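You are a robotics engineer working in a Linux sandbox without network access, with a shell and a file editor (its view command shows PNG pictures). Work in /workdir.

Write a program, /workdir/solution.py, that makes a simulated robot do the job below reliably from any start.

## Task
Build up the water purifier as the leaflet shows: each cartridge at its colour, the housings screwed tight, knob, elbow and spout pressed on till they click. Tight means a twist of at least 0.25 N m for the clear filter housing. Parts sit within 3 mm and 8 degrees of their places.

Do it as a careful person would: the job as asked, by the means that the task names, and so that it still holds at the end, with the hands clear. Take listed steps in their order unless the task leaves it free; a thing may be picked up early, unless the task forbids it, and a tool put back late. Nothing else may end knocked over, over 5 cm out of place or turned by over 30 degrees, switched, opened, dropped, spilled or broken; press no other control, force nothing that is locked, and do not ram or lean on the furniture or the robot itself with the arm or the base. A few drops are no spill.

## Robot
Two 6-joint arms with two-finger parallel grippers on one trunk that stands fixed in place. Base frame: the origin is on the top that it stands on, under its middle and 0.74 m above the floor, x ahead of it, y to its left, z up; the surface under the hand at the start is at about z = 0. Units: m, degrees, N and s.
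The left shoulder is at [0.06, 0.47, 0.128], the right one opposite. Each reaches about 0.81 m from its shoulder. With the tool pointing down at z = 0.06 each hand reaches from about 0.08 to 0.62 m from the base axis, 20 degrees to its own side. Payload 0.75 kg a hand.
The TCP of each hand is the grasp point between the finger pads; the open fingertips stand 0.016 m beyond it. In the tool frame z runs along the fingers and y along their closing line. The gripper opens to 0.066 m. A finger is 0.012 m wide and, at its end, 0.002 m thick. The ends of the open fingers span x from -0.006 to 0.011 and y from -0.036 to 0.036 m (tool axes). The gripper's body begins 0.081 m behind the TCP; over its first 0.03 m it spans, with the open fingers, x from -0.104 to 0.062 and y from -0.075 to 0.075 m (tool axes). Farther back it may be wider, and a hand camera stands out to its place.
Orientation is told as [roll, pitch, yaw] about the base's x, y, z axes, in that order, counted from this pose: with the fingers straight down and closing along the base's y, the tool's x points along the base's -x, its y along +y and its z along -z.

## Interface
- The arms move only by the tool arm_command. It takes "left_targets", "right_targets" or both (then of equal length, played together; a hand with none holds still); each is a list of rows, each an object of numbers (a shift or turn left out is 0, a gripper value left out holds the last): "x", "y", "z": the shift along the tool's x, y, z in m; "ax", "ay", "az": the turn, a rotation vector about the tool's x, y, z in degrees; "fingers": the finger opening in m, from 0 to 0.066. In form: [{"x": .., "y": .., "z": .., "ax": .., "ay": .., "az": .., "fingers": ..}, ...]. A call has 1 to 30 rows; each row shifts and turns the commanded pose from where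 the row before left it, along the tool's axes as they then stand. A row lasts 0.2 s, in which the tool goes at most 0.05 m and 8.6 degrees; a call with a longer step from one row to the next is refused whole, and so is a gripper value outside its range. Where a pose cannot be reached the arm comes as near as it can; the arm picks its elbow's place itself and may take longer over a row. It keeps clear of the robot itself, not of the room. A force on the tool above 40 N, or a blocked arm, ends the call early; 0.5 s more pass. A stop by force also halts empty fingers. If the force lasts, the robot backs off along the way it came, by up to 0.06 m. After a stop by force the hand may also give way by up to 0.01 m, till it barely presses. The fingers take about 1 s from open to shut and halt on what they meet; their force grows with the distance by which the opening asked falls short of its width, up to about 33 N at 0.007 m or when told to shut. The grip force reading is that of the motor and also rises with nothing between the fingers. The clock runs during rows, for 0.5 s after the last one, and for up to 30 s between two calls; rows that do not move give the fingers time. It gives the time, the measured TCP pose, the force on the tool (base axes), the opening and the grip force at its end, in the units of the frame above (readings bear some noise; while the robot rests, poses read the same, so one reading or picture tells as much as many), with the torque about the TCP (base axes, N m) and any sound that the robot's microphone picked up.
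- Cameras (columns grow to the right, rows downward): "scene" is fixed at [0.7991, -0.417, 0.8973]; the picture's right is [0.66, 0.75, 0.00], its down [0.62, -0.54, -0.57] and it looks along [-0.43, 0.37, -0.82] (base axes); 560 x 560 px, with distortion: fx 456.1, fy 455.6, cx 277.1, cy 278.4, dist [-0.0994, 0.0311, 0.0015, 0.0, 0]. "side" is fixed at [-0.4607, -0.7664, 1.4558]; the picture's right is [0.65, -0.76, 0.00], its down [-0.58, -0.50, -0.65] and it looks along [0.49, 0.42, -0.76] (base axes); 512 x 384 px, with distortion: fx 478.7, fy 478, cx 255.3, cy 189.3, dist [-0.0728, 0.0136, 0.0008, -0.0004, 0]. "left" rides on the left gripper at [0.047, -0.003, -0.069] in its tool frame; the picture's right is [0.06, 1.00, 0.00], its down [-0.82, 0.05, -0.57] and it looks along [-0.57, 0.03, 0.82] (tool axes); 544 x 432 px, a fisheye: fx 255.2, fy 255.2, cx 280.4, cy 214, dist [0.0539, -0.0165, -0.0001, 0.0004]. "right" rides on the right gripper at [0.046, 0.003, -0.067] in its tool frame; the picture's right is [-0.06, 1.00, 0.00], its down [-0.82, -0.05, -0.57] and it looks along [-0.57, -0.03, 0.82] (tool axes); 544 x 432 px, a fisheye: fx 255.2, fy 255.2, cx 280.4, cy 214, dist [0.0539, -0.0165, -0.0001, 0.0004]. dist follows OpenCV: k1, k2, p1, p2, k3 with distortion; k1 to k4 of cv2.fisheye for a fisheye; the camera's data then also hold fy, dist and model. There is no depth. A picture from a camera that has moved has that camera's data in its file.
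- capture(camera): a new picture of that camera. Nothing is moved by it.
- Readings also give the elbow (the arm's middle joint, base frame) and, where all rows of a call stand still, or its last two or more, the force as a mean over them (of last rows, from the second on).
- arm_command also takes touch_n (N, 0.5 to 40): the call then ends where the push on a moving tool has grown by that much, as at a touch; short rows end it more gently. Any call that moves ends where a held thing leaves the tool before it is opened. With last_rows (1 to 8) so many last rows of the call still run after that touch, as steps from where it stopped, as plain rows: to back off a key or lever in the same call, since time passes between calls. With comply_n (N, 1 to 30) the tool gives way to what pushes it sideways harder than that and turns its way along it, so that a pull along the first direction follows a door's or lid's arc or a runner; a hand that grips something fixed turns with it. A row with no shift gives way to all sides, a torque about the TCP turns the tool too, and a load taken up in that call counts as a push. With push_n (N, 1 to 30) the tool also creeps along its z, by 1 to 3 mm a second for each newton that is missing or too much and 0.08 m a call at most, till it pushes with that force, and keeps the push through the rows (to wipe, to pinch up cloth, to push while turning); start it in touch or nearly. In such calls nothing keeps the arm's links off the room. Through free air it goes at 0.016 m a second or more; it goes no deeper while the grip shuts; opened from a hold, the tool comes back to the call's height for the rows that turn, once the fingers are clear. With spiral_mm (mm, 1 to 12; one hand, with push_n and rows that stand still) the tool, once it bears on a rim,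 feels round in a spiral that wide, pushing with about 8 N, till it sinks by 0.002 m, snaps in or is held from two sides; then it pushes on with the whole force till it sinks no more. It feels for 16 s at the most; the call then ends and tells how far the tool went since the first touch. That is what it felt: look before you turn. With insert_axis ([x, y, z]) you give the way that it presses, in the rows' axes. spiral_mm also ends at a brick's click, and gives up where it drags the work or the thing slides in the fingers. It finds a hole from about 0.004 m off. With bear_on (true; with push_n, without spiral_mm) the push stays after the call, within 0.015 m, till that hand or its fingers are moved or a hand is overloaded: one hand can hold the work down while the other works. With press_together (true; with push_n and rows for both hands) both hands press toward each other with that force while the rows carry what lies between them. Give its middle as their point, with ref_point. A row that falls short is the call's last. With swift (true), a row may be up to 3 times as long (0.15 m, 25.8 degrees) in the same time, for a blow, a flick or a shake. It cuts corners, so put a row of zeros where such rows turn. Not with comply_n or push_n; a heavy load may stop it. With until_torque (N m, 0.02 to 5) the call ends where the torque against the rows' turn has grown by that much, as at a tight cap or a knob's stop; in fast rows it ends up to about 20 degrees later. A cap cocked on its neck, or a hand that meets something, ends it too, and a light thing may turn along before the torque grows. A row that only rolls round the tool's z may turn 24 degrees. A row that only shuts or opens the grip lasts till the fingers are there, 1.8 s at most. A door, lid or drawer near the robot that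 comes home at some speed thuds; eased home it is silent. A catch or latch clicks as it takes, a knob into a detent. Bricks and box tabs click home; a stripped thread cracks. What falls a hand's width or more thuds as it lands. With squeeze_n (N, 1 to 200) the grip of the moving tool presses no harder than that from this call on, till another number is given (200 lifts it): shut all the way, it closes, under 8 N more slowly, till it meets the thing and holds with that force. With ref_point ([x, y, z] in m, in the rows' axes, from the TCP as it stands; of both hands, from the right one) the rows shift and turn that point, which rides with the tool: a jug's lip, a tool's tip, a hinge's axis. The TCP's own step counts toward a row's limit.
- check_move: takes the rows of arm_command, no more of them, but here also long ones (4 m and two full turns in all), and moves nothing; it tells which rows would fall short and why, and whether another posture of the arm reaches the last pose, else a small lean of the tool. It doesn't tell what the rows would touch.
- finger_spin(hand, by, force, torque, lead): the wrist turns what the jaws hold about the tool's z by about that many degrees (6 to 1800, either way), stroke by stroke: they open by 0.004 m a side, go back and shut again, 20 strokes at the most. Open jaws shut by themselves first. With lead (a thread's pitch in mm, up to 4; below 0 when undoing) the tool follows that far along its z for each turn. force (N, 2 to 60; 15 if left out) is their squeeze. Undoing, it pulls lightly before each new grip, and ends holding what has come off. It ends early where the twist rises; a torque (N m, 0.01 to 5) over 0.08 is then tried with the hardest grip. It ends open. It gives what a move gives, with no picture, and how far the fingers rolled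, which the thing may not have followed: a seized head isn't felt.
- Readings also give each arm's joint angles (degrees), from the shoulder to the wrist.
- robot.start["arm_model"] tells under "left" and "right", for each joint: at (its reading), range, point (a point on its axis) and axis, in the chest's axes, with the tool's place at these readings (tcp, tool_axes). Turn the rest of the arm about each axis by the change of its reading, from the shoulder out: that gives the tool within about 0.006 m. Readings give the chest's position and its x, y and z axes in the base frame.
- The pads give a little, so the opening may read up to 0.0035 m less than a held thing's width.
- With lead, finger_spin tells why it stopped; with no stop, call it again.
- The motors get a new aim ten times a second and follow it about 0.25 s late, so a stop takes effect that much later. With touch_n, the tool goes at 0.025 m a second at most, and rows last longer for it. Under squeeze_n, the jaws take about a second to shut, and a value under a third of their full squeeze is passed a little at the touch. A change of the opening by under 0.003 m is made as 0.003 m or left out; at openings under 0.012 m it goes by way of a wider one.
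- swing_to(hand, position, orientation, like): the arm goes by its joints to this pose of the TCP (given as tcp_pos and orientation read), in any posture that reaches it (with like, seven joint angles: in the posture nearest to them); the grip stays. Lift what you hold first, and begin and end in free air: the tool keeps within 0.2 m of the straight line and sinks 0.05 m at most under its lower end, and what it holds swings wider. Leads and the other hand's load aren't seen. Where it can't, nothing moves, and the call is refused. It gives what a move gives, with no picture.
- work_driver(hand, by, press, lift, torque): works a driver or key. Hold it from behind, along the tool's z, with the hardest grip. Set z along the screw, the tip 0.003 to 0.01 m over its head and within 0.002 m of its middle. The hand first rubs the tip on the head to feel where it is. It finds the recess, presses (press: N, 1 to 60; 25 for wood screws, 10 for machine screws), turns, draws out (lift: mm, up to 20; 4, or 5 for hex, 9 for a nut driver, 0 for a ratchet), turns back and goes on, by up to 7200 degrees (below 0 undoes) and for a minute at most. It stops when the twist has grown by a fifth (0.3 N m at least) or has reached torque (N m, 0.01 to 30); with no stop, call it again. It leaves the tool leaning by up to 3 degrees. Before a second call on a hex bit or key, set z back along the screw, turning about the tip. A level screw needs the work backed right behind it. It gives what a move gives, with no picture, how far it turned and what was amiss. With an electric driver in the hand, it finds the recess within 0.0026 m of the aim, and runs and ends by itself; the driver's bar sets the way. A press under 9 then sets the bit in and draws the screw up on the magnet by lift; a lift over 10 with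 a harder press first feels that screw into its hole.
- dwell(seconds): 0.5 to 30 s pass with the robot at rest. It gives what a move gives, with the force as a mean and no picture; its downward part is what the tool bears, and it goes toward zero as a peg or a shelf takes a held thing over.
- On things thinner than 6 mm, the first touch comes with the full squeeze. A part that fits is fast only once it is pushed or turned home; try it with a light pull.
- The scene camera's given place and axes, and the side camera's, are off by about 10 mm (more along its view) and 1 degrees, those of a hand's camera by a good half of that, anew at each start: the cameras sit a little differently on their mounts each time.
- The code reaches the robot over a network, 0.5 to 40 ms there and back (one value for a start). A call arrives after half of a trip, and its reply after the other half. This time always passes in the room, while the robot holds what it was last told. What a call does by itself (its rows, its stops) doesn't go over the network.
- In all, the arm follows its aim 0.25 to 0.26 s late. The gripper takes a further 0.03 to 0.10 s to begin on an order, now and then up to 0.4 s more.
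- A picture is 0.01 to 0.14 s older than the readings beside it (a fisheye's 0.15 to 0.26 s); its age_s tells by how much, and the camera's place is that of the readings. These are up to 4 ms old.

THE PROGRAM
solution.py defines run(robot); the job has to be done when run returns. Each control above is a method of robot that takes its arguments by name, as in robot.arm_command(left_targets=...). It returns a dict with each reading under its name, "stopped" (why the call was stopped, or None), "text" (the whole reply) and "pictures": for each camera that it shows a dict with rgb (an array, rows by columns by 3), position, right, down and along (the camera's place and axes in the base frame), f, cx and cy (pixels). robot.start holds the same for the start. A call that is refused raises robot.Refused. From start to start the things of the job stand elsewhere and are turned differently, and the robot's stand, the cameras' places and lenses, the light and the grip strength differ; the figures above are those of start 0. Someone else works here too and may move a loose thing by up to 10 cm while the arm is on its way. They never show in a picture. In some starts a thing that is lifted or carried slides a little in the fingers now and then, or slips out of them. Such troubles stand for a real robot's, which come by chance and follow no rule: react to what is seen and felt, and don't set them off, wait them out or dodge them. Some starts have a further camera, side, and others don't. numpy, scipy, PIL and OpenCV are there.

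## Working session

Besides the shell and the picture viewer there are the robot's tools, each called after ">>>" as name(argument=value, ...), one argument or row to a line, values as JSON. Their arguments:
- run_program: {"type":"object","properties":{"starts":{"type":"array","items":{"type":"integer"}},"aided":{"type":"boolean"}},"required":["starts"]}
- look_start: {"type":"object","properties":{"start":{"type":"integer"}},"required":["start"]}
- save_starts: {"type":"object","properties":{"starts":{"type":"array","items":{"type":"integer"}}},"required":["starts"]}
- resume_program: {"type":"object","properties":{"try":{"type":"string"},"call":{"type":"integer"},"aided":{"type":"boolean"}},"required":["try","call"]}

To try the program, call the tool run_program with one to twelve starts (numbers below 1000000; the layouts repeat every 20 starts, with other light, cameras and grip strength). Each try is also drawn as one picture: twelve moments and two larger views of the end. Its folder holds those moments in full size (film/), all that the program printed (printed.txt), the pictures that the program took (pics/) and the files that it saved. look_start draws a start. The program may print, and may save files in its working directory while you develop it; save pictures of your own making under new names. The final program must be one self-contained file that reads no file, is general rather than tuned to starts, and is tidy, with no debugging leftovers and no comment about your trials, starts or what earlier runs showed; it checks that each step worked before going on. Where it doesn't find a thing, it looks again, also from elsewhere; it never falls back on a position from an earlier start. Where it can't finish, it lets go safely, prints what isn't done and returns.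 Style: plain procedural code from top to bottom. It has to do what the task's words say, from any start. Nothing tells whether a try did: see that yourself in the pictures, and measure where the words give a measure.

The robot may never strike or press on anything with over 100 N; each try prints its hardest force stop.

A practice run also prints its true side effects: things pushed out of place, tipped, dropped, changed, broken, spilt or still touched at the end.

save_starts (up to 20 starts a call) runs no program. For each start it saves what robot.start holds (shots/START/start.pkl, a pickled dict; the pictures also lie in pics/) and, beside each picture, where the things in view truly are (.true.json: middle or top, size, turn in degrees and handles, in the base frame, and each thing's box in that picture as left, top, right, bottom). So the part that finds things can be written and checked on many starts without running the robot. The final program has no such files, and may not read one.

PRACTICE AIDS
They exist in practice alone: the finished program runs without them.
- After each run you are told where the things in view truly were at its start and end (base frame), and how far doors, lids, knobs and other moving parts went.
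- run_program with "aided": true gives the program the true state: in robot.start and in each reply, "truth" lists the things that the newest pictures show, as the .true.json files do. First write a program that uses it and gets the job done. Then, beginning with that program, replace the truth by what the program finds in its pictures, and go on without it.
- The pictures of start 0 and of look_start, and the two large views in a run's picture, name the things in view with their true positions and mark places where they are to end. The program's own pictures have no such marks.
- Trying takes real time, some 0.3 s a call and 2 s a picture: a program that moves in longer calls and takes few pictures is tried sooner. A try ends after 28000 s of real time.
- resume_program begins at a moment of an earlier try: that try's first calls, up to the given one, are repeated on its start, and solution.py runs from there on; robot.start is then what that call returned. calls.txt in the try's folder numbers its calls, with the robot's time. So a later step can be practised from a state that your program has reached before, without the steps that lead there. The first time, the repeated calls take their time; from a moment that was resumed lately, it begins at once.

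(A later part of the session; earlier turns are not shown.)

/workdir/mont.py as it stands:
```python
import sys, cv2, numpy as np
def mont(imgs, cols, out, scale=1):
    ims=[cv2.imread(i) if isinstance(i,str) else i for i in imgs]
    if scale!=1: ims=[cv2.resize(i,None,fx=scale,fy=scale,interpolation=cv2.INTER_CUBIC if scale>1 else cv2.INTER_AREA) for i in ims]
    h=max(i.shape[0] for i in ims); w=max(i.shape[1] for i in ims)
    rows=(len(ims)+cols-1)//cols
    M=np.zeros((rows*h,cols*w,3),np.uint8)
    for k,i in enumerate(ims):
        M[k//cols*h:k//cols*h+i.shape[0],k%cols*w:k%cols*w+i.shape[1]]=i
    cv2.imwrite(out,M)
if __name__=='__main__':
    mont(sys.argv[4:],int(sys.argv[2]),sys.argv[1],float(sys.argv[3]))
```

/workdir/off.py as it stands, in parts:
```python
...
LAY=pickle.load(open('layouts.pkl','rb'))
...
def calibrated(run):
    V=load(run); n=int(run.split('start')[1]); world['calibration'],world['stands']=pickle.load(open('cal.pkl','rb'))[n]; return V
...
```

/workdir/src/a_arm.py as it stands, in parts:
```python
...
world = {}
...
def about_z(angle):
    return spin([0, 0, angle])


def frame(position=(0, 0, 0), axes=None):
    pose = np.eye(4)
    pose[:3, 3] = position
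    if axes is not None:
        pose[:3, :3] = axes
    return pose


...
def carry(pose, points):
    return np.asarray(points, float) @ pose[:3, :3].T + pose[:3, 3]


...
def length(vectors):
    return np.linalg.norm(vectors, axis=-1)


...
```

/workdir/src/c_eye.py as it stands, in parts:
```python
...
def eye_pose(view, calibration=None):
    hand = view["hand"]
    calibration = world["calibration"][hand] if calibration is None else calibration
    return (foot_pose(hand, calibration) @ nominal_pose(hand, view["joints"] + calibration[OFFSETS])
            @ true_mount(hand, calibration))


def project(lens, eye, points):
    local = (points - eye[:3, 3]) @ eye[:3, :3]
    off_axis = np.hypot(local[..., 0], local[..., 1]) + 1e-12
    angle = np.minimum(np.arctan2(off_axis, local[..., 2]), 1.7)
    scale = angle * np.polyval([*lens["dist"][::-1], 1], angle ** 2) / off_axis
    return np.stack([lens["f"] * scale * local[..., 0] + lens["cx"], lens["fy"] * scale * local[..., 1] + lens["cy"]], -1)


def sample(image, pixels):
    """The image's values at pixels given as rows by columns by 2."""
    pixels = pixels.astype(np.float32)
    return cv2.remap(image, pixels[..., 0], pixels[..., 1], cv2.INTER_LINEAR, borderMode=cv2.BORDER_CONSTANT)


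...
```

View /workdir/v/a.png

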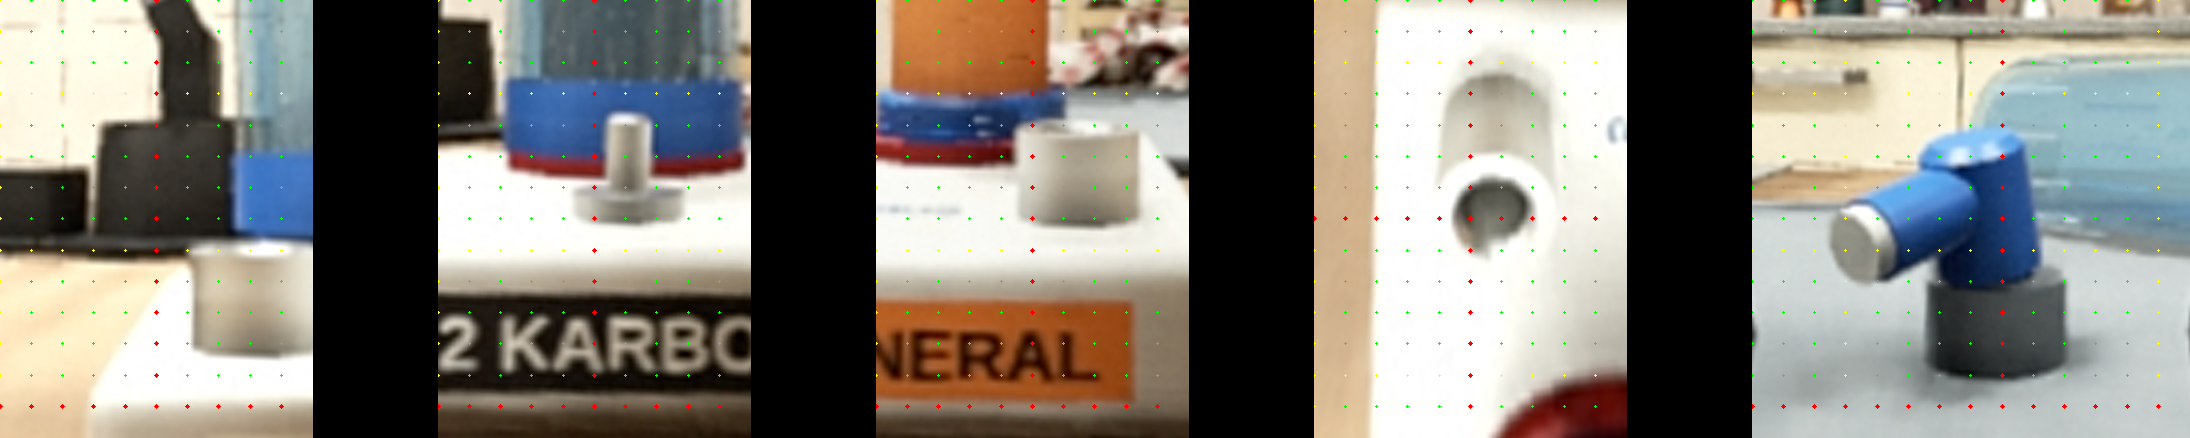

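View /workdir/v/b.png

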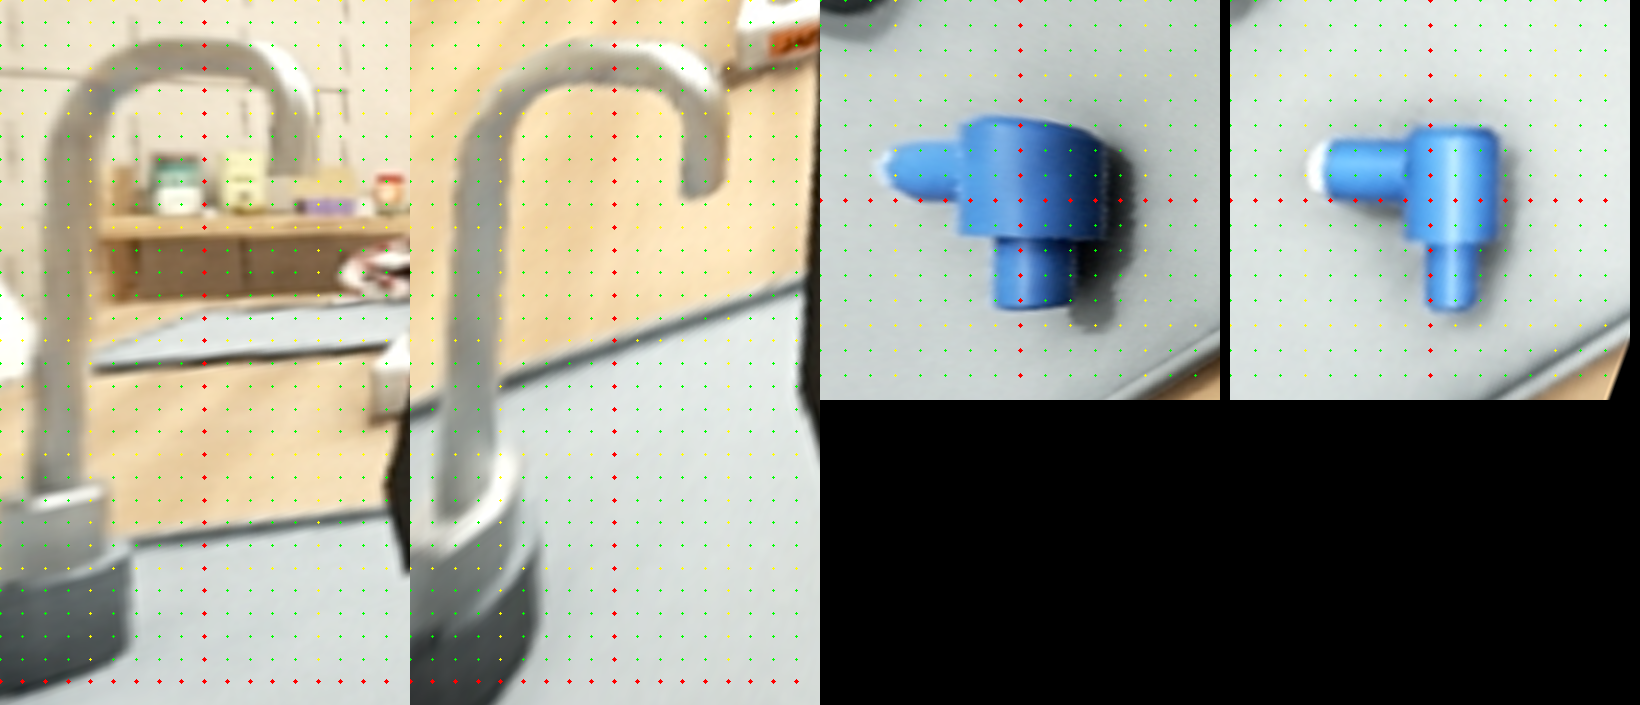

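```bash
cd /workdir; cat >> off.py <<'E'
def gauge(n):
    b=LAY[n%20][0]; return frame([*(world['stands'][0][:2,3]-b['centre'][:2]),0])
E
cat > t9.py <<'E'
from off import *
import collections
ST=collections.defaultdict(list); ims=[]
for run in sorted(glob.glob('runs/021_start*')):
    V=calibrated(run); n=int(run.split('start')[1]); G=gauge(n); S=[v for v in V if v['tag']=='survey']
    pts=[]
    for t in LAY[n%20]:
        c=carry(G,t['centre']); nm=t['name']
        if 'cartridge' in nm and 'stopper' not in nm: pts+=[(nm[:5]+'side',c),(nm[:5]+'top',c+[.013,0,.042]),(nm[:5]+'hole',c+[0,0,.042])]
        elif 'stopper' in nm: pts+=[('stopper',c)]
        elif 'housing' in nm: pts+=[('housing',c+[0,0,.01])]
        elif 'knob' in nm: pts+=[('knob',c)]
        elif 'ring' in nm: pts+=[('tray',c+about_z(t['yaw'])@[.044,-.025,-.009]),('wood',c*[0,1,0]+[.19,0,0])]
        elif 'base' in nm: pts+=[('slab',c+about_z(t['yaw'])@[.045,-.02,0])]
        elif 'spout' in nm: pts+=[('holder',c+about_z(t['yaw'])@[0,.026,-.064])]
    for v in S:
        for nm,p in pts:
            uv=project(v['lens'],eye_pose(v),p)
            if 8<uv[1]<150 and 90<uv[0]<470 and length(p-eye_pose(v)[:3,3])<.45: ST[nm].append(v['lens']['rgb'][int(uv[1]+.5),int(uv[0]+.5)].astype(float))
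    xs,ys=np.arange(.1,.7,.002),np.arange(-.68,.68,.002); P=np.stack([*np.meshgrid(xs,ys,indexing='ij'),np.zeros((len(xs),len(ys)))+.004],-1); best=np.full(P.shape[:2],9.); im=np.zeros((*best.shape,3),np.uint8)
    for v in S:
        e=eye_pose(v); uv=project(v['lens'],e,P); d=length(P-e[:3,3])+9*((uv[...,1]>160)|(sample(v['field'],uv)<1)); k=d<best; best[k]=d[k]; im[k]=sample(v['lens']['rgb'],uv)[k][:,::-1]
    for x in(.5,.55,.6): im[int((x-.1)/.002),::4]=(0,0,255)
    for y in(-.2,0,.2): im[::4,int((y+.68)/.002)]=(0,0,255)
    cv2.putText(im,str(n),(5,25),0,.8,(0,255,0),2); ims.append(im)
mont(ims,3,'v/a.png')
for k,a in ST.items():
    a=np.array(a); r,g,b=a.T; q=lambda x:np.percentile(x,[5,25,50,75,95]).round(2)
    print(f'{k:10s}',len(a),'g',q(g).astype(int),'b-r',q((b-r)/(b+r+20)),'r-g',q((r-g)/(r+g+20)))
E
python3 t9.py
```

```text
tray       147 g [127 159 176 189 213] b-r [-0.04 -0.03 -0.01  0.03  0.08] r-g [-0.05 -0.02  0.    0.01  0.02]
stopper    144 g [112 135 153 177 206] b-r [0.17 0.31 0.41 0.48 0.53] r-g [-0.34 -0.3  -0.25 -0.18 -0.09]
whiteside  30 g [  1 160 219 248 255] b-r [-0.13 -0.07 -0.04 -0.    0.05] r-g [-0.01  0.    0.01  0.03  0.1 ]
whitetop   20 g [226 244 252 255 255] b-r [-0.04 -0.02 -0.    0.    0.05] r-g [-0.04 -0.    0.    0.    0.02]
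whitehole  22 g [ 3 25 35 56 80] b-r [-0.28 -0.16 -0.11 -0.07 -0.  ] r-g [-0.02  0.02  0.05  0.07  0.14]
blackside  29 g [17 22 40 80 96] b-r [-0.18 -0.12 -0.09 -0.01  0.03] r-g [-0.02  0.01  0.05  0.06  0.09]
orangside  32 g [ 47  86 125 182 218] b-r [-0.68 -0.63 -0.54 -0.42 -0.23] r-g [0.04 0.13 0.24 0.32 0.36]
blacktop   10 g [72 76 78 87 92] b-r [-0.13 -0.11 -0.08 -0.05 -0.01] r-g [-0.    0.04  0.05  0.06  0.07]
blackhole  16 g [ 0  2  4  6 11] b-r [-0.14 -0.08 -0.01  0.01  0.04] r-g [-0.04  0.    0.02  0.05  0.12]
oranghole  26 g [ 1  4 13 16 38] b-r [-0.77 -0.71 -0.63 -0.58 -0.37] r-g [0.27 0.39 0.44 0.47 0.55]
wood       71 g [105 140 160 177 187] b-r [-0.3  -0.26 -0.22 -0.13 -0.04] r-g [0.02 0.06 0.09 0.12 0.14]
knob       35 g [ 37  50  81  98 155] b-r [-0.1  -0.07 -0.04  0.02  0.08] r-g [-0.05 -0.01  0.02  0.03  0.05]
holder     68 g [ 53  66  93 174 252] b-r [-0.09 -0.03 -0.    0.02  0.08] r-g [-0.05 -0.02  0.    0.01  0.04]
housing    99 g [104 134 153 166 199] b-r [0.09 0.14 0.17 0.2  0.23] r-g [-0.14 -0.13 -0.11 -0.09 -0.06]
orangtop   23 g [159 170 191 198 211] b-r [-0.5  -0.45 -0.42 -0.38 -0.3 ] r-g [0.08 0.11 0.13 0.16 0.2 ]
slab       9 g [236 246 253 255 255] b-r [-0.03 -0.02  0.    0.    0.  ] r-g [-0.    0.    0.    0.01  0.02]
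```

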